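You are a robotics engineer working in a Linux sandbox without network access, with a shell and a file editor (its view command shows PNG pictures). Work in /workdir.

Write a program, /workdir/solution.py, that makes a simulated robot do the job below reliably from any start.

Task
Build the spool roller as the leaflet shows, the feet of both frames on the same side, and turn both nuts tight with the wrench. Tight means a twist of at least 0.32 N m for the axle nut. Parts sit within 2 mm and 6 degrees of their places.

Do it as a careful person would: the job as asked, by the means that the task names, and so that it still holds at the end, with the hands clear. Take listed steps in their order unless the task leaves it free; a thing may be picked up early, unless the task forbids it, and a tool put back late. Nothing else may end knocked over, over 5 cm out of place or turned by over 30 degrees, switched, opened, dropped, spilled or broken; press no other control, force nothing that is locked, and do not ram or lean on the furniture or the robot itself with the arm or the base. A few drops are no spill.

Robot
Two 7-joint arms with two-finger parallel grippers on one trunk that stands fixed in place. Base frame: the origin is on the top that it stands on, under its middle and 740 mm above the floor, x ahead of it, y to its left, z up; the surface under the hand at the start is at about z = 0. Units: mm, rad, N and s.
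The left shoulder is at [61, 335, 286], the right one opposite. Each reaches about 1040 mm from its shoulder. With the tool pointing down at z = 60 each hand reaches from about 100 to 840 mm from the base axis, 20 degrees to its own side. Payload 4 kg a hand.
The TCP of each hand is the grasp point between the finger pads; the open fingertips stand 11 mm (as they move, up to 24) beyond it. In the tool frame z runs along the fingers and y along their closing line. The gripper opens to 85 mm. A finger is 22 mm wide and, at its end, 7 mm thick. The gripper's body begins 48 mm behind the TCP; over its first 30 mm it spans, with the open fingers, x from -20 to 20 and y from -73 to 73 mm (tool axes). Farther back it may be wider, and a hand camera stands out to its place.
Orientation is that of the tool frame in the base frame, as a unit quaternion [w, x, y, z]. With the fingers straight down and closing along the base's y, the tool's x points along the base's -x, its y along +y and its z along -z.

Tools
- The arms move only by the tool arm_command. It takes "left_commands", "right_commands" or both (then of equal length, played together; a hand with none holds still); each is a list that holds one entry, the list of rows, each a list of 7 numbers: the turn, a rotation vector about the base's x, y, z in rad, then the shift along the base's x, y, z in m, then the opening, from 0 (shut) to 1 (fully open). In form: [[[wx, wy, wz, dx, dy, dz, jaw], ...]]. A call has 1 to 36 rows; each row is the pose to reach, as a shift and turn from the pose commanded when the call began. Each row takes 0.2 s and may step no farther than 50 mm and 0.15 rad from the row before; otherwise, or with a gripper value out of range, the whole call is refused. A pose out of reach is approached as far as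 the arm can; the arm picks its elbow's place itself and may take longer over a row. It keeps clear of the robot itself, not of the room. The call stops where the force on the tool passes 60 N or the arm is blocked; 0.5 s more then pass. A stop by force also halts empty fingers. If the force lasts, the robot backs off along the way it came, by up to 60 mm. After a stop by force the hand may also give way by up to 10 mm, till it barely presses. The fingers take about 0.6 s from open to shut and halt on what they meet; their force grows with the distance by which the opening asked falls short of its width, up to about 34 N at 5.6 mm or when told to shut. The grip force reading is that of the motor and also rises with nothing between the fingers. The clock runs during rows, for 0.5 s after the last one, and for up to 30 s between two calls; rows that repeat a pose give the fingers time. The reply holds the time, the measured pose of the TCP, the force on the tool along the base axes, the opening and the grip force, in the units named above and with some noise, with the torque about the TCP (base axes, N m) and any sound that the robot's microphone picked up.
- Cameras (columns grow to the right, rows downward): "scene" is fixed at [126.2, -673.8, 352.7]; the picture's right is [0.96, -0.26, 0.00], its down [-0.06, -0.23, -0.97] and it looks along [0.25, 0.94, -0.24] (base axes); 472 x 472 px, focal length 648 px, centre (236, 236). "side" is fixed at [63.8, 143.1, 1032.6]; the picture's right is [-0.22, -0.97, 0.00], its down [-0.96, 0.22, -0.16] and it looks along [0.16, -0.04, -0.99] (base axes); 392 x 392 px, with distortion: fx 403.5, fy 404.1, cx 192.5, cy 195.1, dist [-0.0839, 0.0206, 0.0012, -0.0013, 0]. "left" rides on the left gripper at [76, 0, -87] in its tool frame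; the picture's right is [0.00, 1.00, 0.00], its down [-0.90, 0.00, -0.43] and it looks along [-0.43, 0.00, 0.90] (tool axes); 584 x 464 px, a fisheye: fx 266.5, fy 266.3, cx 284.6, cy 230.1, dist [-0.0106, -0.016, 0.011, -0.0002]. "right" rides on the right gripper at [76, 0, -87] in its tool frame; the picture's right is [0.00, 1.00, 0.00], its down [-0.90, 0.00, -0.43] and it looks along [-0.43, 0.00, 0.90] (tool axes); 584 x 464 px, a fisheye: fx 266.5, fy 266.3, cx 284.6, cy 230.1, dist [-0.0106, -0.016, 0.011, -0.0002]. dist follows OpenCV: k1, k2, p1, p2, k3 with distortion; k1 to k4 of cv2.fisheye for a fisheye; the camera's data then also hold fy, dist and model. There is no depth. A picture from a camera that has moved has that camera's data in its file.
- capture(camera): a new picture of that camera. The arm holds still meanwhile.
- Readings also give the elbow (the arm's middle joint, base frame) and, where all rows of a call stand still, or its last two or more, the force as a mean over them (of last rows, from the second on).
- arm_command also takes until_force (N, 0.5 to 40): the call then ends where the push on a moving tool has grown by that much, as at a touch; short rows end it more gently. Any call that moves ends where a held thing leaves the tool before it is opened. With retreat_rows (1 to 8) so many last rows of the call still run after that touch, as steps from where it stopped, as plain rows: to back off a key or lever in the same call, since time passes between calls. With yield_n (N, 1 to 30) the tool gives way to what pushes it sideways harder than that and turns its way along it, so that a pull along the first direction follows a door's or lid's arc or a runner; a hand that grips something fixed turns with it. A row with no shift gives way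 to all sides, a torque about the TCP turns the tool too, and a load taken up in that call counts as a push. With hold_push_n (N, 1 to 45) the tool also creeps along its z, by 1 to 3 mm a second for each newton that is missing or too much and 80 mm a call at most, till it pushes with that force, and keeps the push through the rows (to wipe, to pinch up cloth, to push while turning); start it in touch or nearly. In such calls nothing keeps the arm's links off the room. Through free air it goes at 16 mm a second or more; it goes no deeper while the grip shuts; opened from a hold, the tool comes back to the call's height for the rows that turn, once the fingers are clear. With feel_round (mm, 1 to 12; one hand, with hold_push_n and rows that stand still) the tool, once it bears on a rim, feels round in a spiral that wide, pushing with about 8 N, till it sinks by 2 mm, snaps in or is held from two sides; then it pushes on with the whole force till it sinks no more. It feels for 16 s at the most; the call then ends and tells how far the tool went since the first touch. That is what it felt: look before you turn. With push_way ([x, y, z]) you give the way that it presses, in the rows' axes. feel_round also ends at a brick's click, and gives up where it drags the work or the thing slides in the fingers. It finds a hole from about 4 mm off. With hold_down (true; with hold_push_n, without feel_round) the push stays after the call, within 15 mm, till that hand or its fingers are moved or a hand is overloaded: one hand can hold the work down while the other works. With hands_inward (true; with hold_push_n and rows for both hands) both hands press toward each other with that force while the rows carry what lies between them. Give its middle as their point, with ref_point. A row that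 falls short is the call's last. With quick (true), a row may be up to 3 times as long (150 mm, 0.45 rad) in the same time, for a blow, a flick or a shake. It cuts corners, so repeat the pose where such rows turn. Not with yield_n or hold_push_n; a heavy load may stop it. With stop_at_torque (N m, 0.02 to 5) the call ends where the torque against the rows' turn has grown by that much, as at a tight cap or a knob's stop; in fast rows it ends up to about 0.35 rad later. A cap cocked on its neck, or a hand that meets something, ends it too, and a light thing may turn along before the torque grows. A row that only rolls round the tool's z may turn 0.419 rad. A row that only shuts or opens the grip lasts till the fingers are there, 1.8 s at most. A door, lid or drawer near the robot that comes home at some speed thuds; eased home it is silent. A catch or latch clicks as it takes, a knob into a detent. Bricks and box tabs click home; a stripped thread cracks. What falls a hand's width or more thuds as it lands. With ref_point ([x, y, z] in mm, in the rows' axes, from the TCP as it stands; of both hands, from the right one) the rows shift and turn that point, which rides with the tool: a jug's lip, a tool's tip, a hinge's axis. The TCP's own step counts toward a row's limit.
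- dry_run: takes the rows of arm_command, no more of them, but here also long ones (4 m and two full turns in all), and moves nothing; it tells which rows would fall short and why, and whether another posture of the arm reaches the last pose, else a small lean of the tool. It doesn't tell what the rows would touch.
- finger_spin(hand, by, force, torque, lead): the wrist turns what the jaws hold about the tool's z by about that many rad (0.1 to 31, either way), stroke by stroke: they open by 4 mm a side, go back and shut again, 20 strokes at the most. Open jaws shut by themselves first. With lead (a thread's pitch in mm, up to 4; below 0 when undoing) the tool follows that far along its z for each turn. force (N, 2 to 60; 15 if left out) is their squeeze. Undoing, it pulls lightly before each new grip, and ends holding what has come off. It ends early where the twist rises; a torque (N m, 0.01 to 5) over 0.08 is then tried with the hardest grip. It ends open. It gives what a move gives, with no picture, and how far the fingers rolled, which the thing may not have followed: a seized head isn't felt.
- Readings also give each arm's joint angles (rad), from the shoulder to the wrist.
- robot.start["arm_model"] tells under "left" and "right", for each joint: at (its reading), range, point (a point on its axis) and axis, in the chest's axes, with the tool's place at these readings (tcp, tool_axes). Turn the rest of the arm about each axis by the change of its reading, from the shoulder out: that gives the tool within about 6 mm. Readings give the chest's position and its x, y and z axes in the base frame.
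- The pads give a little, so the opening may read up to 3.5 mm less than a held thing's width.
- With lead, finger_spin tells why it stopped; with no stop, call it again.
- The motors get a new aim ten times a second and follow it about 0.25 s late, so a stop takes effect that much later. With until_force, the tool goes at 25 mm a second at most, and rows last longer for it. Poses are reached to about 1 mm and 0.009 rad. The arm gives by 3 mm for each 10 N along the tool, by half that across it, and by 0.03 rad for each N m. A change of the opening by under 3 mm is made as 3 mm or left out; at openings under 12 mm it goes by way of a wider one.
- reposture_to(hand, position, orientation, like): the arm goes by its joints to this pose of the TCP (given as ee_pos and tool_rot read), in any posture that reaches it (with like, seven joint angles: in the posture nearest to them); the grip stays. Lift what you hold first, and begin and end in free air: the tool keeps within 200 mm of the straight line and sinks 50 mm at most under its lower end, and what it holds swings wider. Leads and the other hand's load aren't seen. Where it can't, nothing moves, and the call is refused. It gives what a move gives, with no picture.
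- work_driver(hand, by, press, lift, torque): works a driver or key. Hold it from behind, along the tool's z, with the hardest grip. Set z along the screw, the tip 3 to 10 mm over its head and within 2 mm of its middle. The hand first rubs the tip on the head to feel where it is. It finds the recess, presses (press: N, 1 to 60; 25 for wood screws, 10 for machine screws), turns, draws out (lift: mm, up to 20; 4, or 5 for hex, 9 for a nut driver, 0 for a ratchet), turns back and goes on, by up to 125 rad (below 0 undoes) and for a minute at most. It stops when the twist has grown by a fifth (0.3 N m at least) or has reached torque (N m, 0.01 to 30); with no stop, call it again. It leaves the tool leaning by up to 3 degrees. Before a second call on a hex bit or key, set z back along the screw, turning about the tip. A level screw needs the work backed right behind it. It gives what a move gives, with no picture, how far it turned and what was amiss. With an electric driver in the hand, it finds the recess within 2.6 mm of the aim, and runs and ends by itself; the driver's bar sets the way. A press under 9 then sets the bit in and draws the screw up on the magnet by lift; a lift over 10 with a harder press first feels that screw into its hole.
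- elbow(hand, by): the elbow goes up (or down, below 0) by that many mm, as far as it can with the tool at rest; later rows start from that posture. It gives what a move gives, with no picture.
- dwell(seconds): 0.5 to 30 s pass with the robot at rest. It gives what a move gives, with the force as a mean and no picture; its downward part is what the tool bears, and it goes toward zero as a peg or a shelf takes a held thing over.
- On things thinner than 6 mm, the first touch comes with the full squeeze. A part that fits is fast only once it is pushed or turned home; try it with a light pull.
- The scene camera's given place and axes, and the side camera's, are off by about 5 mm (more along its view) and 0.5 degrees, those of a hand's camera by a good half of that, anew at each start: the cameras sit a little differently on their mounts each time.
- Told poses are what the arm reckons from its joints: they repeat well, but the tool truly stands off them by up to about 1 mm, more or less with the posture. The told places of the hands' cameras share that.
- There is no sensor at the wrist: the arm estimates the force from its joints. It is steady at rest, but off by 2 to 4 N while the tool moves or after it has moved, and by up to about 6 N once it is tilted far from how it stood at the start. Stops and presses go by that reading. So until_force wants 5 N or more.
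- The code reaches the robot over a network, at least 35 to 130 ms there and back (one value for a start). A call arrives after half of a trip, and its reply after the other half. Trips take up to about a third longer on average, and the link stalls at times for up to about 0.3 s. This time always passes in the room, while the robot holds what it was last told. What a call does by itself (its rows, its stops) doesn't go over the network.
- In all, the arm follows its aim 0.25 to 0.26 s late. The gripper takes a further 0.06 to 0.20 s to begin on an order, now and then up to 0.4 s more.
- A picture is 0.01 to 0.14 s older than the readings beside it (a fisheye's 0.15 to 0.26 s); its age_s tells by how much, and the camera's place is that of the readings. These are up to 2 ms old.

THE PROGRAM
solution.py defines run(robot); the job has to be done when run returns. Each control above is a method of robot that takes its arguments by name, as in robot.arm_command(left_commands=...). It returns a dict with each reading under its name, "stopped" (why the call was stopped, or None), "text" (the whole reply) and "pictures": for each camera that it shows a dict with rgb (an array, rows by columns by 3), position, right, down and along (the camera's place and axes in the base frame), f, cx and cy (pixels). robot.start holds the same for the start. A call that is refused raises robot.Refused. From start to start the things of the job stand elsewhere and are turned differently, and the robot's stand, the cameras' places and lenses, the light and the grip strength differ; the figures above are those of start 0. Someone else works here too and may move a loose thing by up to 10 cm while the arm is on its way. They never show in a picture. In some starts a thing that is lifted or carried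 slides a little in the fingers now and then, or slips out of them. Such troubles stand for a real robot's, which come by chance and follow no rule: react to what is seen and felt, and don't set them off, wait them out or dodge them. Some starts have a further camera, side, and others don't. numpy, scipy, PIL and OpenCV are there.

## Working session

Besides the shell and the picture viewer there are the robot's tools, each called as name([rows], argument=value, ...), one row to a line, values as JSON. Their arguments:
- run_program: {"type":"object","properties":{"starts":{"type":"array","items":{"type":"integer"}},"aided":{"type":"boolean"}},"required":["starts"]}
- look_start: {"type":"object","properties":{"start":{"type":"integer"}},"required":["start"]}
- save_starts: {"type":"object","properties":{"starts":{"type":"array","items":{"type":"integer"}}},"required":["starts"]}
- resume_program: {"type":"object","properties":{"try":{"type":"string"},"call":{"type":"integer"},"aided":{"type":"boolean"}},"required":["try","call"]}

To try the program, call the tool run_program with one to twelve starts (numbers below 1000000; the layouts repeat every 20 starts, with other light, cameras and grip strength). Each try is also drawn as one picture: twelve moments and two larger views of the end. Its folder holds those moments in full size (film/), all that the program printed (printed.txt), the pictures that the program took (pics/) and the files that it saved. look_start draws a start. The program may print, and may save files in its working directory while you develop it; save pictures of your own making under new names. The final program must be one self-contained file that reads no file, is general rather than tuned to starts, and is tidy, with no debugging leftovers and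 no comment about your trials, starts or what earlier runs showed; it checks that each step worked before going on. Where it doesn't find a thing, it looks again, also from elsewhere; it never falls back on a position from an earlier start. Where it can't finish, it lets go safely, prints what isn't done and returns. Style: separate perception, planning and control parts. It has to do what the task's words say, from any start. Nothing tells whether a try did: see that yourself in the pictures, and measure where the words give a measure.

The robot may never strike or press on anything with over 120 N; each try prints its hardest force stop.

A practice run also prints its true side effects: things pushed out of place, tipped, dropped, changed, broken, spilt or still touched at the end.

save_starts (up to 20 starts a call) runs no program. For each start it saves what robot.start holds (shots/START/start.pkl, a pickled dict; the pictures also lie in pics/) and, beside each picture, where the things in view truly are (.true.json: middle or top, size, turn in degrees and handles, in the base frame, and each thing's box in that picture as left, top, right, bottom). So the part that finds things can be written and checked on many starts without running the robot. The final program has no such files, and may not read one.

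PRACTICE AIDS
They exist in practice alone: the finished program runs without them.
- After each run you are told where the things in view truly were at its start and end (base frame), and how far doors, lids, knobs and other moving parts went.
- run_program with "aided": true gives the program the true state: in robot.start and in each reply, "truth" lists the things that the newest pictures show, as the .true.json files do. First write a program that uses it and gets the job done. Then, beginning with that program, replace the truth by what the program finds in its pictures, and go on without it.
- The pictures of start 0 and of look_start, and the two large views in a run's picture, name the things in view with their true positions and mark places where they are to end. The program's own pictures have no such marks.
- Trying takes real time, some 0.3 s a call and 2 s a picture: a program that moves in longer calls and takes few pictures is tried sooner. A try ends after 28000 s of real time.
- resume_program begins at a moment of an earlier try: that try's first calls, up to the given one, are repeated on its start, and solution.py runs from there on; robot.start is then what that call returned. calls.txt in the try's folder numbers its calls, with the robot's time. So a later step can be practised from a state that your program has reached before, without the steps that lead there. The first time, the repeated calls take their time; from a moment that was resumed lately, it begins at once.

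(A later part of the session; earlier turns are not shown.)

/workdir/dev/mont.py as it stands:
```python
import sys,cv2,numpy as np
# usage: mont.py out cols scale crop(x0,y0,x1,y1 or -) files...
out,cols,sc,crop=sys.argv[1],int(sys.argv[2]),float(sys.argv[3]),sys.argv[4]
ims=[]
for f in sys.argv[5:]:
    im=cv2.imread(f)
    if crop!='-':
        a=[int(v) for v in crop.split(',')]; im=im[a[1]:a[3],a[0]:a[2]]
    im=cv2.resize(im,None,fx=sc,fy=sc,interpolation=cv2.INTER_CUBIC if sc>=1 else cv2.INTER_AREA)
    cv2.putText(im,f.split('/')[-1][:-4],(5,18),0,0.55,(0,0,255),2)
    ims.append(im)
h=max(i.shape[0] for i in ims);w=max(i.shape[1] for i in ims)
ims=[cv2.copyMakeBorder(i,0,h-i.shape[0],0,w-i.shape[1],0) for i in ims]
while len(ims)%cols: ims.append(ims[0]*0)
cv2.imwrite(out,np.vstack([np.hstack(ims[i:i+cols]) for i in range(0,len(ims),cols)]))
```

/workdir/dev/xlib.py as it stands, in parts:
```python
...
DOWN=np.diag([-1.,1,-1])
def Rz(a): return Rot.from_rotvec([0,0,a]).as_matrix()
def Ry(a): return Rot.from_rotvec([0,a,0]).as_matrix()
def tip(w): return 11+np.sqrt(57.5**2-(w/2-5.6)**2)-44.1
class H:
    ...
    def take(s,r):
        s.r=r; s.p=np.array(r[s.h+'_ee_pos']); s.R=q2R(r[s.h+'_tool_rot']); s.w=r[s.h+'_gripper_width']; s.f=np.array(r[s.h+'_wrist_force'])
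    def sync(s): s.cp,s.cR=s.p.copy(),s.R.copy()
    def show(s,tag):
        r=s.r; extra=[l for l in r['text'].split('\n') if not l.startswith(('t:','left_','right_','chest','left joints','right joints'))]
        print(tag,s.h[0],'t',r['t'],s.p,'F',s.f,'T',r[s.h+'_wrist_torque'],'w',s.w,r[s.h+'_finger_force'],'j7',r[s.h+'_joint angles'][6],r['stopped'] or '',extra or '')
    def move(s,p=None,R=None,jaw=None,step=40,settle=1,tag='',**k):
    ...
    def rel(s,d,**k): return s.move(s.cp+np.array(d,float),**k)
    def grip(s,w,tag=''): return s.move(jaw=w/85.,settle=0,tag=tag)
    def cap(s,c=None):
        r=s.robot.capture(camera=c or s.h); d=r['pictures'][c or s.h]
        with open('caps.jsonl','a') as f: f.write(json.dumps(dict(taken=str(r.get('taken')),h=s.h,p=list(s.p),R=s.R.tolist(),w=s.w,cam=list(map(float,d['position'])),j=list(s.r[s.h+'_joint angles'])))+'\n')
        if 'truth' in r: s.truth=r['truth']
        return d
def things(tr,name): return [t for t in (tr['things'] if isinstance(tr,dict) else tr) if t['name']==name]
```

```bash
cd /workdir/runs; cat > ../dev/short.sh <<'E'
sed -e "s/ \[\"stopped.*//; s/\['stops so far.*\]//; s/ T \[[^]]*\]//; s/ j7 [-0-9.]*//; s/stopped in row/STOP/; s/(right hand): the force on the tool changed.*//; s/ r t / /; s/  */ /g; s/skate //g; s/axle //g; s/flanged //g" $1 | cut -c1-260
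E
sh ../dev/short.sh 006_start13/printed.txt | sed -n 14,110p | awk '{printf "%s%s", $0, (NR%2? " | ":"\n")}'; cd 006_start17/pics;  python3 /workdir/dev/mont.py /tmp/a.png 4 2.4 200,130,400,330 $(ls *_right.png | sed -n 4,11p)
```

```text
[('spacer', [255.0, 10.0, 26.0], 0)] | grip 56.1 [239.7 78.1 45. ] F [-1.1 0.4 3. ] w 22.0 31.0 
over 61.5 [254.8 -90.1 155.6] F [-0.4 0.8 2. ] w 22.0 31.4  |  press 62.5 [254.8 -89.8 151.2] F [0.2 0.7 4.9] w 22.0 30.9 
 press 63.5 [254.8 -89.8 151.2] F [-0.1 -1.9 16.5] w 22.0 31.1  |  press 64.4 [255. -89.9 146. ] F [-1. -1.3 18. ] w 22.0 30.6 
 press 65.4 [255.1 -89.8 141. ] F [-1.3 -1.4 19.2] w 22.0 30.6  |  press 67.2 [255.3 -89.6 116.5] F [-1. -1.5 18.1] w 22.0 30.5 
 press 69.0 [255.7 -89.6 91.6] F [-1.5 -0.2 17.4] w 22.0 30.2  |  press 70.1 [255.3 -89.5 83.9] F [ 0.6 -1.8 17. ] w 22.0 30.6 
open 72.3 [255.3 -89.4 83.8] F [-0.5 1.7 1.5] w 33.8 0.1  | [('bearing', [255.0, -89.0, 65.0], 1)]
grip 78.6 [239.8 128.2 45.3] F [-1.5 0.2 2.6] w 22.0 31.0  | over 85.0 [255.1 10.8 156.8] F [-2.5 0.5 0.5] w 22.0 30.7 
 press 86.0 [255.5 10.8 151.4] F [-2.1 1.5 1.7] w 22.0 31.1  |  press 86.9 [255.5 11. 151.4] F [-2.4 -0.9 12.7] w 22.0 30.6 
 press 87.9 [255.7 10.9 149.8] F [-1.7 -1.5 20.3] w 22.0 30.8  |  press 88.9 [255.7 10.7 144.1] F [-0.6 -1. 17.8] w 22.0 30.7 
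 press 89.8 [256. 10.8 140.3] F [-1.5 -2.3 18.8] w 22.0 30.6  |  press 91.6 [255.9 10.1 110.7] F [-0.8 -0.9 9.1] w 24.8 24.2 
 press 93.4 [254.7 11.3 95.4] F [-4.3 -5.1 32.4] w 14.4 28.1  |  press 94.8 [254.9 11.3 84.6] F [-3.4 -6.5 34. ] w 14.4 28.4 
open 97.1 [254.8 11. 84.4] F [-0.8 0.5 1.3] w 33.8 0.1  | [('spacer', [255.0, 11.0, 26.0], 0), ('bearing', [255.0, 11.0, 113.0], 2)]
grip 103.3 [342.6 -66.4 82.8] F [-1.4 2.2 2.1] w 35.6 30.7  | over 108.6 [255.2 -90.6 198.7] F [-1.7 2.4 1.4] w 35.6 31.1 
in 110.3 [254.6 -90. 134.8] F [-1.5 2.8 1.2] w 35.6 30.4  |  press 111.5 [255. -90. 130.9] F [-1.3 1.1 9.7] w 35.6 30.9 
 press 112.7 [254.9 -89.4 126.9] F [-1.6 1. 16.6] w 35.6 30.3  |  press 114.0 [255.1 -89.4 119.5] F [-2. 0.6 17.1] w 35.6 30.0 
 press 115.2 [255.2 -89.1 112.6] F [-2.7 0. 16.9] w 35.6 30.9  |  press 116.4 [255.1 -89.2 105.6] F [-1.8 -0.6 17.3] w 35.6 30.8 
 press 117.3 [255.3 -89.4 102.9] F [-2. -0.6 17.4] w 35.6 31.1  |  press 118.3 [255.3 -89.5 99.7] F [-1.7 0. 17.7] w 35.6 30.2 
 press 119.3 [255.4 -89.4 97. ] F [-2. 0.7 17.2] w 35.6 30.9  |  press 120.3 [255.6 -89.3 93.6] F [-2.6 0.2 17.1] w 35.6 30.6 
open 122.8 [255.1 -89.5 93. ] F [-2.3 0.6 1.8] w 48.2 0.0  | [('bearing', [255.0, -89.0, 27.0], 0), ('roller', [255.0, -89.0, 58.0], 0)]
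grip 129.0 [338.9 -1.2 82.7] F [-0.3 1.3 1.9] w 34.9 30.7  | over 134.1 [255.8 9.6 198.4] F [-2.1 -0.4 2.9] w 34.9 31.0 
in 135.9 [256.2 11.7 144.4] F [-1.7 -0.1 25.2] w 32.4 29.0  |  press 137.1 [256.2 12.5 138.4] F [-1.4 0. 26.6] w 32.4 29.2 
 press 138.2 [256.2 12.5 131.5] F [-0.4 0.9 26.2] w 32.4 29.4  |  press 139.4 [256.1 12.5 124.2] F [ 0.1 2.3 26. ] w 32.4 29.3 
 press 140.6 [256.4 12.5 117.2] F [-0.3 2.2 26.4] w 32.4 29.3  |  press 141.7 [256.3 12.6 110.1] F [-0.3 0.7 26.2] w 32.4 29.4 
 press 142.9 [256. 12.5 103.2] F [ 0.5 0.6 24.8] w 32.4 28.5  |  press 143.9 [256.2 12.5 100.7] F [ 0.5 0.6 24.3] w 32.4 29.2 
 press 144.9 [256. 12.4 97.4] F [ 1. 0.5 24.4] w 32.4 29.2  |  press 145.8 [256.3 12.4 94.3] F [ 0.5 1.4 24.3] w 32.4 29.4 
 press 146.8 [256.2 12.4 92.2] F [-0.5 -0.5 25.3] w 32.4 29.0  | open 149.0 [256. 12.1 92. ] F [-0.8 1.5 1.1] w 47.9 0.1 
[('roller', [255.0, 12.0, 81.0], 2), ('spacer', [254.0, 11.0, 26.0], 0), ('bearing', [254.0, 11.0, 50.0], 2)] | grip 155.3 [239.4 177.8 46.3] F [-2.1 0.9 1.1] w 22.0 31.1 
over 161.0 [254.7 -90. 156.7] F [-1.4 0.4 1.2] w 22.0 30.7  |  press 162.0 [255. -90. 152.5] F [-2. 0.6 1.6] w 22.0 31.0 
 press 162.9 [255. -89.8 150.5] F [-2.1 -0.3 9.1] w 22.0 31.1  |  press 163.9 [254.8 -89.5 147.7] F [-2.8 -2.5 15.9] w 22.0 30.5 
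 press 164.9 [255. -89.3 142.7] F [-0.9 -0.2 14.4] w 22.0 30.8  |  press 165.9 [254.9 -89.4 140.1] F [-1.3 0.2 14.2] w 22.0 30.7 
 press 167.0 [255. -89.3 130.3] F [-1.5 -0.4 13.6] w 22.0 30.6  |  press 168.0 [255. -89.2 125.7] F [-1.1 -0.7 14.8] w 22.0 31.2 
 press 169.0 [255.1 -89.5 124. ] F [-0.9 -0.2 14.8] w 22.0 30.5  |  press 169.9 [254.8 -89.4 122.2] F [-0.9 0.3 14.8] w 22.0 31.0 
 press 175.8 [255.2 -89. 125.1] F [-0.9 1.2 9.2] w 10.8 0.2  |  press 176.8 [255.1 -88.9 124.1] F [-1.7 0.4 15.7] w 10.8 0.3 
 press 177.8 [255.1 -88.4 121. ] F [-2.2 0.4 15.7] w 10.8 0.1  |  press 178.7 [254.9 -88.9 119.2] F [-2.2 0.4 15.7] w 10.8 0.4 
open 181.1 [254.9 -89. 119.2] F [-2.2 0.9 1.4] w 21.6 0.1  | [('bearing', [255.0, -90.0, 92.0], 0), ('bearing', [255.0, -90.0, 27.0], 0), ('roller', [256.0, -90.0, 58.0], 0)]
grip 187.8 [240. 228.6 48.7] F [-1.7 -1. 4.9] w 0.0 20.5  | over 194.8 [254.9 10.6 157.3] F [0.4 0.4 1.7] w 0.0 24.8 
 press 195.9 [254.9 10.9 152.3] F [-0.7 0.9 2. ] w 0.0 24.7  |  press 196.9 [255.1 11.1 149.4] F [-1.1 -1.2 7.3] w 0.0 25.3 
 press 197.9 [255.1 11.1 149.3] F [-1.6 -3.8 18.8] w 0.0 25.0  |  press 198.8 [255.1 11.2 149.3] F [-1.7 -5.4 29.8] w 0.0 21.2 
 press 199.8 [255.1 11.6 149.3] F [-2.4 -7.3 41.2] w 0.0 21.1  |  press 200.8 [255.3 12.5 149.2] F [-2.3 -8.6 52.6] w 0.0 20.7 
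 press 206.8 [254.3 11. 140. ] F [-0.7 0.2 5.8] w 11.2 0.6  |  press 207.8 [254.3 11. 139.7] F [-1. -1.1 13.2] w 11.2 1.6 
 press 208.7 [254.4 11.2 139.6] F [-2.7 -1.9 20.1] w 11.5 2.3  |  press 209.7 [254. 11.3 139.1] F [-3.4 -3.2 26.2] w 11.5 2.4 
 press 210.7 [253.7 11.7 137. ] F [-3.7 -4.2 27.9] w 11.5 3.1  |  press 211.6 [253.6 11.6 133.6] F [-3.7 -4.6 27.4] w 11.9 3.1 
 press 212.6 [254.3 11.6 130.5] F [-4.2 -5.1 27.9] w 11.5 2.0  |  press 213.6 [254.3 11.7 127.6] F [-4.5 -4.8 28. ] w 11.9 2.9 
 press 214.6 [253.9 11.7 125.1] F [-4.2 -4.9 28. ] w 11.9 3.3  |  press 215.6 [253.5 11.8 123. ] F [-3.4 -5.7 30.5] w 11.9 2.8 
 press 216.6 [253.5 11.9 122.9] F [-4.9 -6.6 36.5] w 11.9 3.7  |  press 217.6 [253.1 11.9 122.8] F [-3.5 -6.9 43.1] w 11.9 3.6 
open 221.0 [253. 10.2 122.8] F [-0.7 1. 2.2] w 22.0 0.0  | [('roller', [255.0, 10.0, 65.0], 0), ('spacer', [255.0, 10.0, 26.0], 0), ('bearing', [255.0, 10.0, 33.0], 0)]
grip 226.4 [154.5 62.6 40.7] F [-2.3 1.8 1.6] w 13.0 30.5  | over 232.2 [254.3 -90. 156.6] F [-1.1 0.9 1.3] w 13.0 30.9 
ins 233.6 [254.7 -90.1 144.6] F [-1.6 0.4 1.1] w 13.0 30.7  | slide 234.7 [254. -90.1 127.1] F [-0.4 -0.9 2.5] w 13.0 31.0 
open 235.7 [254. -90.1 127.1] F [-0.4 -0.6 2.6] w 24.8 0.1  | 
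```

View /tmp/a.png

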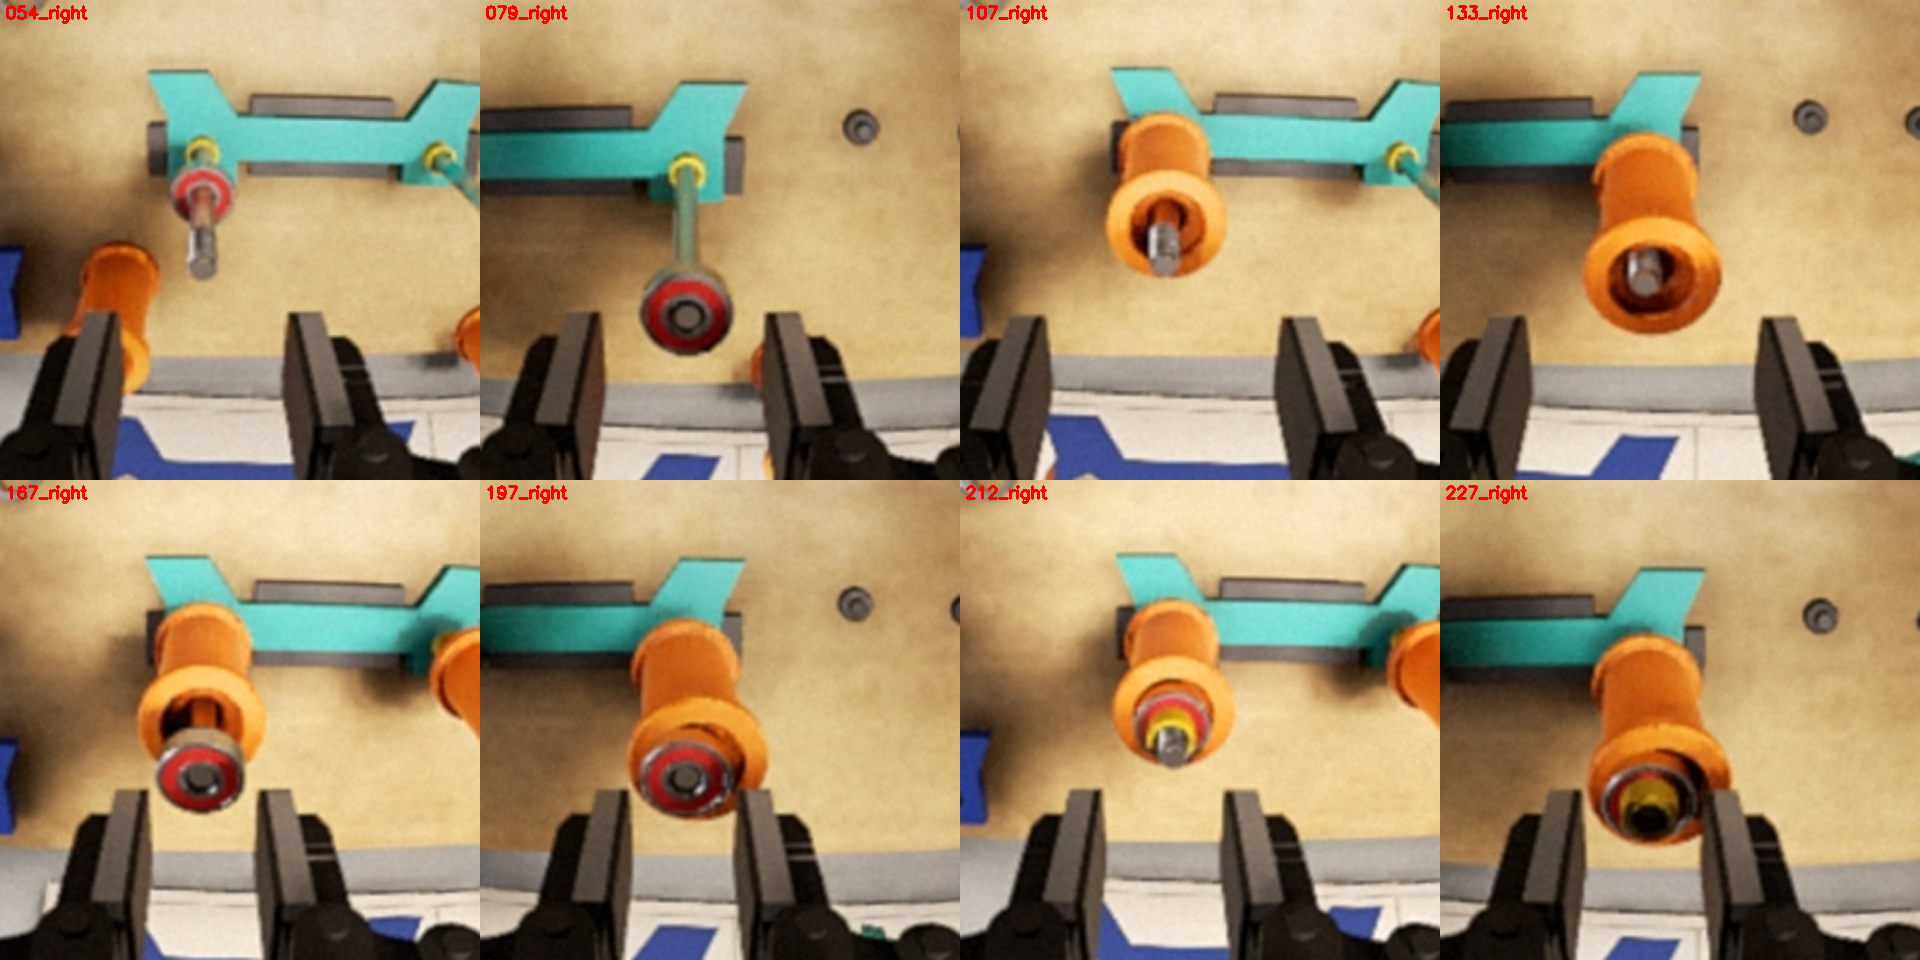

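```bash
cd /workdir
cat > dev/x4.py <<'E'
def run(robot):
    R=H(robot,'right'); L=H(robot,'left')
    tr=robot.start['truth']
    L.move([400,450,330]); 
    af=things(tr,'axle frame')[0]['centre']; bx,by=af[0]+9,af[1]
    AX=[np.array([bx,by-50.]),np.array([bx,by+50.])]
    sp=sorted([t['centre'] for t in things(tr,'axle spacer')],key=lambda c:c[1]); ro=sorted([t['centre'] for t in things(tr,'flanged roller')],key=lambda c:c[1])
    be=[[bx-15,by+y] for y in(118,168,218,268)]
    top=[190]; psi=[0]
    def go(p,yaw,tilt=0,**k):
        while abs(yaw-psi[0])>2.2:
            psi[0]+=np.sign(yaw-psi[0])*2; R.move(R.cp,Rz(psi[0])@DOWN,settle=0)
        psi[0]=yaw; R.move(p,Rz(yaw)@Ry(tilt)@DOWN,**k)
    for yaw in (0,-np.pi/2,-np.pi,-1.4*np.pi):
        go([bx,by,175],yaw,settle=2,tag='cal'); R.cap()
    Y=-np.pi
    def pick(x,y,ztip,w,yaw=Y):
        go([x,y,top[0]],yaw,jaw=(w+14)/85,settle=0)
        R.move([x,y,ztip+tip(w)],step=30,settle=2); R.grip(0,'grip'); R.rel([0,0,25],step=12,settle=0);R.move([x,y,top[0]+(50 if w==36 else 0)],settle=0)
    def over(a,below,yaw=Y):
        go([*a,R.cp[2]],yaw,settle=0); R.move([*a,126+below+4],step=25,settle=2,tag='over')
    def leave(w,a):
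        R.grip(w+12); R.move([*R.cp[:2],top[0]],settle=1); R.cap(); print([(t['name'],t['centre'],t['tilt']) for t in R.truth if 'tilt' in t and np.hypot(*(np.array(t['centre'][:2])-a))<15])
    def press(xy,z,fmax=45):
        f0=0
        for i in range(14):
            left=R.p[2]-z
            step=8 if i==0 else (min(30,left-2) if left>5 else 3)
            R.move([*(R.cp[:2]+0.8*(xy-R.p[:2])),R.cp[2]-step],step=6,settle=1,tag=' press')
            if R.f[2]>fmax or (left<2 and R.f[2]>f0+7): break
            if left>2: f0=R.f[2]
        R.move([*xy,R.p[2]+3],settle=0)
    def spacer(c,a,z):
        pick(c[0],c[1],c[2]-2.5,13); over(a,tip(13)+1.5)
        r=R.rel([0,0,-12],step=4,until_force=6,tag='ins')
        if r['stopped']: R.move(settle=3,hold_push_n=10,feel_round=3,tag='feel')
        R.move([*R.cp[:2],z],step=15); leave(13,a)
    def bearing(c,a):
        pick(*c,19,22); over(a,tip(22)); R.rel([0,0,-8],step=4,tag='b1'); R.rel([0,0,-8],step=4,tag='b2'); R.cap(); R.move([*R.cp[:2],R.p[2]],settle=0); R.grip(30); R.move([*a,126+tip(10)+10],settle=1); R.cap()
        print([(t['name'],t['centre'],t['tilt']) for t in R.truth if 'tilt' in t and np.hypot(*(np.array(t['centre'][:2])-a))<15])
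    for i in(0,1): spacer(sp[i],AX[i],84)
    for i in(0,1):
        bearing(be[i],AX[i]); th=np.radians(34); yaw=np.radians(-165); T=Rz(yaw)@Ry(th)@DOWN
        off=-T@np.array([-11,0,tip(10.5)]); xy=AX[i]+off[:2]
        go([*xy,135+off[2]],yaw,th,jaw=10.8/85,settle=2,tag='tilt'); R.cap(); R.move([*xy,126+off[2]],settle=0)
        press(xy,37+off[2]); R.cap(); R.grip(20); R.move([*xy,top[0]],settle=0); leave(22,AX[i])
    for i in(0,1):
        pick(ro[i][0],ro[i][1],60,36,-2.8); over(AX[i],tip(36)+46); R.move([*AX[i],112],step=15,tag='in'); R.rel([0,0,-14],step=4,until_force=8,tag='seat'); leave(36,AX[i])
    for i in(0,1):
        bearing(be[2+i],AX[i]); R.grip(10.8); R.move([*AX[i],126+tip(10.5)],settle=0); press(AX[i],100+tip(10.5)); leave(10,AX[i])
    for i in(0,1): spacer(sp[2+i],AX[i],128)
    pick(bx+66+9-5,by-200,24,18,-np.pi/2); over([bx-5,by],tip(18),-np.pi/2); R.cap()
    r=R.rel([0,0,-12],step=4,until_force=6,tag='ins')
    if r['stopped']: R.move(settle=3,hold_push_n=10,feel_round=3,tag='feel')
    R.move([*R.cp[:2],130],step=4,until_force=8,tag='slide'); leave(18,np.array([bx-9,by]))
    for i in (0,1):
        pick(bx,by-150-55*i,23,13); over(AX[i],tip(13)+1); R.cap()
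        r=R.rel([0,0,-10],step=2,until_force=6,tag='ins'); R.cap()
        for k in range(4):
            r=robot.finger_spin(hand='right',by=25,lead=1.25); R.take(r); R.sync(); R.jaw=R.w/85; R.show('spin'); R.cap(); print([t for t in R.truth if t['name']=='axle nut' and t['centre'][2]>50])
            if R.p[2]<141.8 or r['stopped']: break
        leave(13,AX[i])
E
cat dev/xlib.py dev/x4.py > solution.py
```

```text
(no output)
```

run_program(starts=[17,14,37,34], aided=true)

```text
start 17: the program ran to its end; ended at 531 s after 245 calls; force stops 0; side effects: none; picture: runs/007_start17/film.png
truly, at the start (base frame, mm): axle spacer middle [230.0, 280.0, 18.0], turned -90.0 degrees; axle spacer middle [206.0, 115.0, 18.0], turned 168.0 degrees; skate bearing middle [290.0, 278.0, 23.0], turned -90.0 degrees; skate bearing middle [290.0, 228.0, 23.0], turned -90.0 degrees; flanged roller middle [402.0, 108.0, 48.0], turned 37.0 degrees; axle spacer middle [200.0, -34.0, 18.0], turned 39.0 degrees; axle spacer middle [247.0, 29.0, 18.0], turned -17.0 degrees; skate bearing middle [290.0, 178.0, 23.0], turned -90.0 degrees; skate bearing middle [290.0, 128.0, 23.0], turned -90.0 degrees; flanged roller middle [368.0, -77.0, 48.0], turned -3.0 degrees; side frame middle [371.0, -190.0, 28.0], turned -90.0 degrees; axle nut middle [305.0, -140.0, 25.0], turned -90.0 degrees; axle nut middle [305.0, -195.0, 25.0], turned -90.0 degrees; axle frame middle [296.0, 10.0, 70.0], turned -90.0 degrees; roller leaflet middle [550.0, 83.0, 133.0], turned -93.0 degrees; roller kit board middle [305.0, 10.0, 13.0], turned -90.0 degrees
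truly, at the end (base frame, mm): axle spacer middle [305.0, 60.0, 113.0], turned -92.0 degrees; axle spacer middle [304.0, -39.0, 104.0], turned -179.0 degrees; skate bearing middle [304.0, 60.0, 106.0], turned -90.0 degrees; skate bearing middle [304.0, -40.0, 96.0], turned -90.0 degrees; flanged roller middle [304.0, 61.0, 65.0], turned 22.0 degrees; axle spacer middle [304.0, -40.0, 26.0], turned 46.0 degrees; axle spacer middle [304.0, 60.0, 26.0], turned -45.0 degrees; skate bearing middle [304.0, 61.0, 33.0], turned -90.0 degrees; skate bearing middle [304.0, -40.0, 33.0], turned -80.0 degrees; flanged roller middle [305.0, -39.0, 65.0], turned -20.0 degrees; side frame middle [295.0, 10.0, 117.0], turned -90.0 degrees; axle nut middle [304.0, -40.0, 120.0], turned -74.0 degrees; axle nut middle [288.0, 50.0, 127.0], turned 124.0 degrees; axle frame middle [295.0, 10.0, 70.0], turned -90.0 degrees; roller kit board middle [305.0, 10.0, 13.0], turned -90.0 degrees; roller leaflet middle [550.0, 83.0, 133.0], turned -93.0 degrees
40.1 147.1] F [ 0.6 -0.8  2.3] T [0.04, 0.01, 0.15] w 21.2 0.1 j7 -3.06  ['fingers rolled: 15.533', 'strokes: 6']
[{'name': 'axle nut', 'centre': [304.0, -40.0, 124.0], 'size': [13.0, 15.0, 6.0], 'yaw': 100.0, 'tilt': 0, 'foot_top_z': [121.0, 128.0]}]
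spin r t 434.1 [304.3 -39.9 144.3] F [0.3 0.1 1.4] T [-0.09, -0.12, 0.11] w 21.2 0.1 j7 -3.058  ['fingers rolled: 12.741', 'strokes: 5']
[{'name': 'axle nut', 'centre': [304.0, -40.0, 122.0], 'size': [13.0, 15.0, 6.0], 'yaw': 90.0, 'tilt': 0, 'foot_top_z': [119.0, 125.0]}]
spin r t 493.7 [303.9 -40.5 142.8] F [-0.7  0.2  0.6] T [0.06, -0.11, 0.08] w 20.9 0.1 j7 -1.759 it turns too hard, or the strokes slip, at about 0.35 N m ['fingers rolled: 9.442', 'strokes: 6', 'stopped: it turns too hard, or the strokes slip, at about 0.35 N m']
[{'name': 'axle nut', 'centre': [305.0, -40.0, 120.0], 'size': [13.0, 15.0, 6.0], 'yaw': -74.0, 'tilt': 0, 'foot_top_z': [117.0, 123.0]}]
[('axle spacer', [305.0, -40.0, 104.0], 5), ('skate bearing', [305.0, -40.0, 96.0], 0), ('axle spacer', [304.0, -40.0, 26.0], 0), ('skate bearing', [305.0, -40.0, 33.0], 0), ('flanged roller', [305.0, -40.0, 65.0], 0), ('axle nut', [305.0, -40.0, 120.0], 0)]
grip r t 501.6 [ 305.  -195.3   47.4] F [ 0.4 -0.3  0.8] T [-0.06, 0.07, 0.08] w 12.8 31.8 j7 0.082  
over r t 507.3 [305.4  59.9 155.1] F [ 0.7 -0.1  1.4] T [-0.01, 0.11, 0.27] w 12.8 31.7 j7 -0.71  
ins r t 508.8 [305.2  60.5 152.1] F [ 0.9 -0.4  1.8] T [0.03, 0.18, 0.2] w 12.8 31.8 j7 -0.71 stopped in row 5 (right hand): the force on the tool changed by as much as was asked; the commanded pose now lies on the row's line, as far along as the tool got ["stopped in row 5 (right hand): the force on the tool changed by as much as was asked; the commanded pose now lies on the row's line, as far along as the tool got"]
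spin r t 529.2 [303.9  61.2 150.1] F [-0.2  1.2  2.1] T [-0.27, -0.11, 0.25] w 0.0 26.1 j7 -0.335 the grip shut on nothing ['fingers rolled: 2.618', 'strokes: 2', 'stopped: the grip shut on nothing']
[{'name': 'axle nut', 'centre': [304.0, -40.0, 120.0], 'size': [13.0, 15.0, 6.0], 'yaw': -75.0, 'tilt': 0, 'foot_top_z': [117.0, 123.0]}, {'name': 'axle nut', 'centre': [288.0, 50.0, 127.0], 'size': [13.0, 15.0, 6.0], 'yaw': 124.0, 'tilt': 5, 'foot_top_z': [123.0, 131.0]}]
[('axle spacer', [305.0, 60.0, 113.0], 5), ('skate bearing', [304.0, 60.0, 106.0], 5), ('flanged roller', [304.0, 61.0, 65.0], 0), ('axle spacer', [304.0, 60.0, 26.0], 0), ('skate bearing', [304.0, 61.0, 33.0], 0)]

start 14: the program ran to its end; ended at 619 s after 242 calls; force stops 3, the hardest at 72 N; side effects: none; picture: runs/007_start14/film.png
truly, at the start (base frame, mm): axle spacer middle [410.0, 208.0, 18.0], turned -167.0 degrees; axle spacer middle [244.0, -106.0, 18.0], turned -4.0 degrees; skate bearing middle [290.0, 178.0, 23.0], turned -90.0 degrees; skate bearing middle [290.0, 128.0, 23.0], turned -90.0 degrees; flanged roller middle [399.0, -1.0, 48.0], turned 169.0 degrees; axle spacer middle [226.0, -40.0, 18.0], turned 87.0 degrees; axle spacer middle [210.0, -149.0, 18.0], turned -105.0 degrees; skate bearing middle [290.0, 78.0, 23.0], turned -90.0 degrees; skate bearing middle [290.0, 28.0, 23.0], turned -90.0 degrees; flanged roller middle [385.0, 153.0, 48.0], turned -38.0 degrees; side frame middle [371.0, -290.0, 28.0], turned -90.0 degrees; axle nut middle [305.0, -240.0, 25.0], turned -90.0 degrees; axle nut middle [305.0, -295.0, 25.0], turned -90.0 degrees; roller leaflet middle [568.0, 5.0, 133.0], turned -89.0 degrees; axle frame middle [296.0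, -90.0, 70.0], turned -90.0 degrees; spanner middle [237.0, -285.0, 28.0], turned -90.0 degrees
truly, at the end (base frame, mm): axle spacer middle [363.0, 171.0, 18.0], turned -166.0 degrees; axle spacer middle [303.0, -46.0, 26.0], turned -15.0 degrees; skate bearing middle [303.0, -46.0, 121.0], turned -90.0 degrees; skate bearing middle [271.0, -77.0, 21.0], turned -100.0 degrees; flanged roller middle [303.0, -146.0, 65.0], turned 148.0 degrees; axle spacer middle [303.0, -146.0, 96.0], turned 88.0 degrees; axle spacer middle [303.0, -147.0, 26.0], turned -105.0 degrees; skate bearing middle [303.0, -46.0, 33.0], turned -89.0 degrees; skate bearing middle [303.0, -146.0, 33.0], turned -92.0 degrees; flanged roller middle [303.0, -46.0, 65.0], turned -59.0 degrees; side frame middle [294.0, -98.0, 118.0], turned -89.0 degrees; axle nut middle [303.0, -146.0, 116.0], turned -47.0 degrees; axle nut middle [391.0, 77.0, 17.0], turned -88.0 degrees; axle frame middle [294.0, -96.0, 70.0], turned -90.0 degrees; roller kit board middle [303.0, -97.0, 13.0], turned -90.0 degrees; roller leaflet middle [568.0, 5.0, 133.0], turned -89.0 degrees
9] T [-0.17, -0.18, 0.01] w 20.0 0.1 j7 -3.061  ['stops so far: 3, the hardest at 72 N', 'fingers rolled: 14.137', 'strokes: 6']
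[{'name': 'axle nut', 'centre': [304.0, -140.0, 121.0], 'size': [13.0, 15.0, 6.0], 'yaw': -111.0, 'tilt': 0, 'foot_top_z': [118.0, 124.0]}]
spin r t 506.4 [ 304.2 -139.8  143.8] F [-1.8 -0.4  0.6] T [0.03, -0.17, 0.02] w 20.3 0.0 j7 -3.058  ['stops so far: 3, the hardest at 72 N', 'fingers rolled: 15.708', 'strokes: 6']
[{'name': 'axle nut', 'centre': [304.0, -139.0, 118.0], 'size': [13.0, 15.0, 6.0], 'yaw': 69.0, 'tilt': 0, 'foot_top_z': [115.0, 121.0]}]
spin r t 580.1 [ 303.9 -139.7  144.1] F [1.3 0.3 1.9] T [0.05, -0.03, 0.04] w 7.5 37.0 j7 -0.82 the grip shut on nothing ['stops so far: 3, the hardest at 72 N', 'fingers rolled: 9.634', 'strokes: 5', 'stopped: the grip shut on nothing']
[{'name': 'axle nut', 'centre': [304.0, -139.0, 116.0], 'size': [13.0, 15.0, 6.0], 'yaw': -48.0, 'tilt': 0, 'foot_top_z': [113.0, 120.0]}]
[('flanged roller', [304.0, -139.0, 65.0], 1), ('axle spacer', [304.0, -139.0, 95.0], 1), ('axle spacer', [305.0, -140.0, 26.0], 0), ('skate bearing', [304.0, -139.0, 33.0], 1), ('axle nut', [304.0, -139.0, 116.0], 0)]
grip r t 587.2 [ 305.  -295.5   46.9] F [-2.  -0.6 -0.4] T [0.09, -0.23, -0.06] w 12.7 37.0 j7 0.756  ['stops so far: 3, the hardest at 72 N']
over r t 593.7 [306.3 -41.7 159.1] F [-1.3 -3.  11.6] T [0.24, 0.01, 0.03] w 12.7 37.1 j7 -0.433  ['stops so far: 3, the hardest at 72 N']
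ins r t 594.9 [305.9 -40.6 159.4] F [-0.4 -0.3  3.2] T [0.05, 0.03, 0.01] w 12.7 36.8 j7 -0.443 stopped in row 3 (right hand): the force on the tool changed by as much as was asked; the commanded pose now lies on the row's line, as far along as the tool got ['stops so far: 3, the hardest at 72 N', "stopped in row 3 (right hand): the force on the tool changed by as much as was asked; the commanded pose now lies on the row's line, as far along as the tool got"]
spin r t 616.8 [305.2 -38.5 159.1] F [-2.  -0.5  1.4] T [0.1, -0.21, 0.09] w 0.0 29.7 j7 -0.513 the grip shut on nothing ['heard: thud', 'stops so far: 3, the hardest at 72 N', 'fingers rolled: 3.142', 'strokes: 2', 'stopped: the grip shut on nothing']
[{'name': 'axle nut', 'centre': [303.0, -147.0, 116.0], 'size': [13.0, 15.0, 6.0], 'yaw': -47.0, 'tilt': 0, 'foot_top_z': [113.0, 120.0]}]
[('axle spacer', [303.0, -46.0, 26.0], 0), ('skate bearing', [303.0, -46.0, 121.0], 9), ('skate bearing', [303.0, -46.0, 33.0], 0), ('flanged roller', [303.0, -46.0, 65.0], 0)]

start 37: the program ran to its end; ended at 569 s after 246 calls; force stops 0; side effects: none; picture: runs/007_start37/film.png
truly, at the start (base frame, mm): axle spacer middle [230.0, 280.0, 18.0], turned -90.0 degrees; axle spacer middle [206.0, 115.0, 18.0], turned 168.0 degrees; skate bearing middle [290.0, 278.0, 23.0], turned -90.0 degrees; skate bearing middle [290.0, 228.0, 23.0], turned -90.0 degrees; flanged roller middle [402.0, 108.0, 48.0], turned 37.0 degrees; axle spacer middle [200.0, -34.0, 18.0], turned 39.0 degrees; axle spacer middle [247.0, 29.0, 18.0], turned -17.0 degrees; skate bearing middle [290.0, 178.0, 23.0], turned -90.0 degrees; skate bearing middle [290.0, 128.0, 23.0], turned -90.0 degrees; flanged roller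 middle [368.0, -77.0, 48.0], turned -3.0 degrees; side frame middle [371.0, -190.0, 28.0], turned -90.0 degrees; axle nut middle [305.0, -140.0, 25.0], turned -90.0 degrees; axle nut middle [305.0, -195.0, 25.0], turned -90.0 degrees; roller leaflet middle [550.0, 83.0, 133.0], turned -93.0 degrees; axle frame middle [296.0, 10.0, 70.0], turned -90.0 degrees; roller kit board middle [305.0, 10.0, 13.0], turned -90.0 degrees
truly, at the end (base frame, mm): axle spacer middle [299.0, 60.0, 110.0], turned -79.0 degrees; axle spacer middle [300.0, -40.0, 41.0], turned 154.0 degrees; skate bearing middle [297.0, 67.0, 95.0], turned -163.0 degrees; skate bearing middle [270.0, -24.0, 21.0], turned -104.0 degrees; flanged roller middle [298.0, 62.0, 56.0], turned 27.0 degrees; axle spacer middle [301.0, -40.0, 26.0], turned 46.0 degrees; axle spacer middle [299.0, 60.0, 26.0], turned -6.0 degrees; skate bearing middle [327.0, 66.0, 18.0], turned -150.0 degrees; skate bearing middle [300.0, -40.0, 33.0], turned -90.0 degrees; flanged roller middle [300.0, -40.0, 65.0], turned -26.0 degrees; side frame middle [291.0, 10.0, 114.0], turned -89.0 degrees; axle nut middle [301.0, -40.0, 120.0], turned -80.0 degrees; axle nut middle [309.0, 49.0, 123.0], turned -53.0 degrees; axle frame middle [291.0, 10.0, 70.0], turned -89.0 degrees; roller kit board middle [300.0, 10.0, 13.0], turned -89.0 degrees; roller leaflet middle [550.0, 83.0, 133.0], turned -93.0 degrees
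long as the tool got"]
spin r t 366.3 [300.2 -40.4 147.4] F [ 1.1 -0.8 -0.5] T [0.26, 0.07, 0.13] w 20.0 0.1 j7 -3.054  ['fingers rolled: 15.708', 'strokes: 6']
[{'name': 'axle nut', 'centre': [300.0, -40.0, 124.0], 'size': [13.0, 15.0, 6.0], 'yaw': 91.0, 'tilt': 0, 'foot_top_z': [121.0, 128.0]}]
spin r t 438.4 [300.9 -40.8 143.4] F [ 1.5 -1.4 -1. ] T [0.21, 0.31, 0.26] w 20.0 0.0 j7 -3.058  ['fingers rolled: 15.708', 'strokes: 6']
[{'name': 'axle nut', 'centre': [300.0, -40.0, 121.0], 'size': [13.0, 15.0, 6.0], 'yaw': -90.0, 'tilt': 0, 'foot_top_z': [118.0, 124.0]}]
spin r t 492.7 [301.2 -40.4 142.2] F [ 0.1 -0.7 -0.2] T [0.1, -0.02, 0.03] w 20.5 0.0 j7 -0.684 it turns too hard, or the strokes slip, at about 0.48 N m ['fingers rolled: 5.847', 'strokes: 6', 'stopped: it turns too hard, or the strokes slip, at about 0.48 N m']
[{'name': 'axle nut', 'centre': [301.0, -40.0, 120.0], 'size': [13.0, 15.0, 6.0], 'yaw': -80.0, 'tilt': 0, 'foot_top_z': [117.0, 123.0]}]
[('axle spacer', [300.0, -40.0, 41.0], 0), ('axle spacer', [301.0, -40.0, 26.0], 0), ('skate bearing', [301.0, -40.0, 33.0], 0), ('flanged roller', [300.0, -40.0, 65.0], 0), ('axle nut', [301.0, -40.0, 120.0], 0)]
grip r t 499.4 [ 304.6 -195.7   47.7] F [ 0.6 -1.  -1.6] T [0.15, 0.06, 0.15] w 13.1 43.8 j7 0.089  
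over r t 505.2 [304.6  60.1 158.4] F [-0.8 -1.9  6.5] T [0.16, -0.01, 0.07] w 12.9 43.8 j7 -0.716  
ins r t 506.9 [305.4  59.7 151.7] F [ 0.8 -0.9 -0.4] T [0.04, 0.19, 0.09] w 12.9 43.8 j7 -0.714 stopped in row 5 (right hand): the force on the tool changed by as much as was asked; the commanded pose now lies on the row's line, as far along as the tool got ["stopped in row 5 (right hand): the force on the tool changed by as much as was asked; the commanded pose now lies on the row's line, as far along as the tool got"]
spin r t 566.6 [305.1  58.8 151.4] F [-0.2 -2.1 -0.6] T [0.31, -0.03, 0.15] w 0.0 35.8 j7 -0.433 the grip shut on nothing ['fingers rolled: 12.043', 'strokes: 5', 'stopped: the grip shut on nothing']
[{'name': 'axle nut', 'centre': [301.0, -40.0, 120.0], 'size': [13.0, 15.0, 6.0], 'yaw': -80.0, 'tilt': 0, 'foot_top_z': [117.0, 123.0]}, {'name': 'axle nut', 'centre': [307.0, 52.0, 124.0], 'size': [13.0, 15.0, 6.0], 'yaw': -53.0, 'tilt': 5, 'foot_top_z': [120.0, 128.0]}]
[('axle spacer', [299.0, 60.0, 110.0], 7), ('skate bearing', [297.0, 67.0, 95.0], 90), ('flanged roller', [298.0, 62.0, 56.0], 2), ('axle spacer', [299.0, 60.0, 26.0], 0), ('axle nut', [309.0, 49.0, 123.0], 6)]

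start 34: the program ran to its end; ended at 344 s after 250 calls; force stops 0; side effects: sr base tipped; picture: runs/007_start34/film.png
truly, at the start (base frame, mm): axle spacer middle [410.0, 208.0, 18.0], turned -167.0 degrees; axle spacer middle [244.0, -106.0, 18.0], turned -4.0 degrees; skate bearing middle [290.0, 178.0, 23.0], turned -90.0 degrees; skate bearing middle [290.0, 128.0, 23.0], turned -90.0 degrees; flanged roller middle [399.0, -1.0, 48.0], turned 169.0 degrees; axle spacer middle [226.0, -40.0, 18.0], turned 87.0 degrees; axle spacer middle [210.0, -149.0, 18.0], turned -105.0 degrees; skate bearing middle [290.0, 78.0, 23.0], turned -90.0 degrees; skate bearing middle [290.0, 28.0, 23.0], turned -90.0 degrees; flanged roller middle [385.0, 153.0, 48.0], turned -38.0 degrees; side frame middle [371.0, -290.0, 28.0], turned -90.0 degrees; axle nut middle [305.0, -240.0, 25.0], turned -90.0 degrees; axle nut middle [305.0, -295.0, 25.0], turned -90.0 degrees; axle frame middle [296.0, -90.0, 70.0], turned -90.0 degrees; roller leaflet middle [568.0, 5.0, 133.0], turned -89.0 degrees; roller kit board middle [305.0, -90.0, 13.0], turned -90.0 degrees
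truly, at the end (base frame, mm): axle spacer middle [410.0, 307.0, 7.0], turned 109.0 degrees; axle spacer middle [397.0, -36.0, 21.0], turned 96.0 degrees; skate bearing middle [305.0, -37.0, 25.0], turned -124.0 degrees; skate bearing middle [309.0, -125.0, 85.0], turned -87.0 degrees; flanged roller middle [308.0, -132.0, 51.0], turned 151.0 degrees; axle spacer middle [370.0, -49.0, 21.0], turned -160.0 degrees; axle spacer middle [393.0, -136.0, 21.0], turned -87.0 degrees; skate bearing middle [453.0, 106.0, 4.0], turned -154.0 degrees; skate bearing middle [443.0, -137.0, 14.0], turned -91.0 degrees; flanged roller middle [300.0, -84.0, 34.0], turned -3.0 degrees; side frame middle [258.0, -23.0, 18.0], turned -90.0 degrees; axle nut middle [277.0, -130.0, 17.0], turned -33.0 degrees; axle nut middle [277.0, 4.0, 21.0], turned 90.0 degrees; axle frame middle [392.0, -86.0, 30.0], turned -91.0 degrees; roller kit board middle [305.0, -90.0, 13.0], turned -90.0 degrees; roller leaflet middle [568.0, 5.0, 133.0], turned -89.0 degrees
] F [ 1.5 -0.8  0.8] T [0.08, 0.18, -0.07] w 10.8 0.1 j7 -1.874  
[('skate bearing', [305.0, -37.0, 25.0], 90)]
grip r t 221.7 [225.8 -40.1  40.2] F [0.5 0.  0.3] T [0.06, 0.17, -0.07] w 12.8 32.6 j7 -2.227  
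over r t 227.3 [ 304.9 -140.   155.9] F [ 1.6 -0.6  0. ] T [0.0, 0.28, -0.16] w 12.8 32.9 j7 -1.693  
ins r t 228.6 [ 305.3 -140.3  144.1] F [ 1.7 -0.3  0.4] T [-0.09, 0.3, -0.01] w 12.8 33.3 j7 -1.712  
[('skate bearing', [305.0, -136.0, 90.0], 12), ('flanged roller', [305.0, -132.0, 51.0], 12), ('axle spacer', [305.0, -138.0, 98.0], 12)]
grip r t 238.0 [410.6 208.4  40.1] F [ 2.2 -0.2  0.1] T [-0.1, 0.41, -0.05] w 12.4 32.8 j7 -1.503  
over r t 245.3 [305.2 -39.1 155.6] F [ 1.2 -0.5  1.2] T [-0.06, 0.31, -0.05] w 12.4 33.0 j7 -1.784  
ins r t 247.4 [305.2 -40.4 143.8] F [0.8 0.9 0.3] T [-0.21, 0.29, -0.1] w 12.4 32.9 j7 -1.798  
[('skate bearing', [305.0, -37.0, 25.0], 90)]
grip r t 256.7 [ 375.6 -290.    48.2] F [0.9 0.6 0.6] T [-0.08, 0.16, -0.07] w 18.0 33.0 j7 0.0  
over r t 262.2 [300.2 -89.9 154.6] F [ 0.9 -1.3 -0.4] T [0.12, 0.2, -0.07] w 18.0 33.0 j7 -0.384  
ins r t 263.5 [300.3 -90.  142.4] F [1.8 0.2 0.9] T [-0.05, 0.31, -0.09] w 18.0 32.9 j7 -0.396  
slide r t 265.1 [300.1 -89.9 129.9] F [ 1.7 -1.1  0.6] T [0.06, 0.36, -0.02] w 18.0 32.6 j7 -0.41  
[('flanged roller', [300.0, -83.0, 34.0], 86), ('roller kit board', [305.0, -90.0, 13.0], 0)]
grip r t 273.4 [ 304.9 -240.1   47.6] F [ 1.5  0.8 -0.3] T [-0.17, 0.33, -0.08] w 12.8 33.0 j7 -1.723  
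over r t 278.2 [ 305.  -140.   155.2] F [ 0.6 -0.2  1.2] T [-0.08, -0.01, -0.01] w 12.8 32.8 j7 -1.559  
ins r t 280.0 [ 305.  -139.8  145.4] F [1.1 0.  1.2] T [-0.16, 0.15, -0.11] w 12.8 33.4 j7 -1.576  
spin r t 304.9 [ 304.2 -140.   141.2] F [ 1.2 -1.4  0.5] T [0.15, 0.3, -0.1] w 0.0 26.6 j7 -0.654 the grip shut on nothing ['heard: thud', 'fingers rolled: 3.491', 'strokes: 2', 'stopped: the grip shut on nothing']
[]
[('flanged roller', [308.0, -132.0, 51.0], 13)]
grip r t 311.7 [ 305.1 -295.6   47.3] F [ 1.9 -0.5  0.3] T [-0.07, 0.3, -0.03] w 12.8 33.1 j7 0.712  
over r t 319.0 [305.1 -40.7 155.9] F [ 1.1 -0.7  0.8] T [-0.04, 0.2, 0.04] w 12.8 33.0 j7 -0.466  
ins r t 320.8 [305.2 -40.5 145.3] F [2.7 0.  1.1] T [-0.06, 0.44, -0.04] w 12.8 33.1 j7 -0.45  
spin r t 342.3 [304.8 -39.8 141.7] F [ 0.9 -1.1 -0.6] T [0.16, 0.21, 0.1] w 0.0 26.4 j7 -0.517 the grip shut on nothing ['fingers rolled: 3.142', 'strokes: 2', 'stopped: the grip shut on nothing']
[]
[('skate bearing', [305.0, -37.0, 25.0], 90)]
```

```bash
cd /workdir/runs; ls -l --time-style=full-iso 007*/printed.txt 007*/solution.py| cut -c30-
```

```text
3 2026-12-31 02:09:03.199093680 +0000 007_start14/printed.txt
0 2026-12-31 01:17:58.167539087 +0000 007_start14/solution.py
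0 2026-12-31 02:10:11.639095796 +0000 007_start17/printed.txt
0 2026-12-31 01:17:58.246245801 +0000 007_start17/solution.py
1 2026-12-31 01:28:59.551019362 +0000 007_start34/printed.txt
0 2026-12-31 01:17:51.500123530 +0000 007_start34/solution.py
8 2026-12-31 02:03:31.191083415 +0000 007_start37/printed.txt
0 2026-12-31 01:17:58.323361217 +0000 007_start37/solution.py
```

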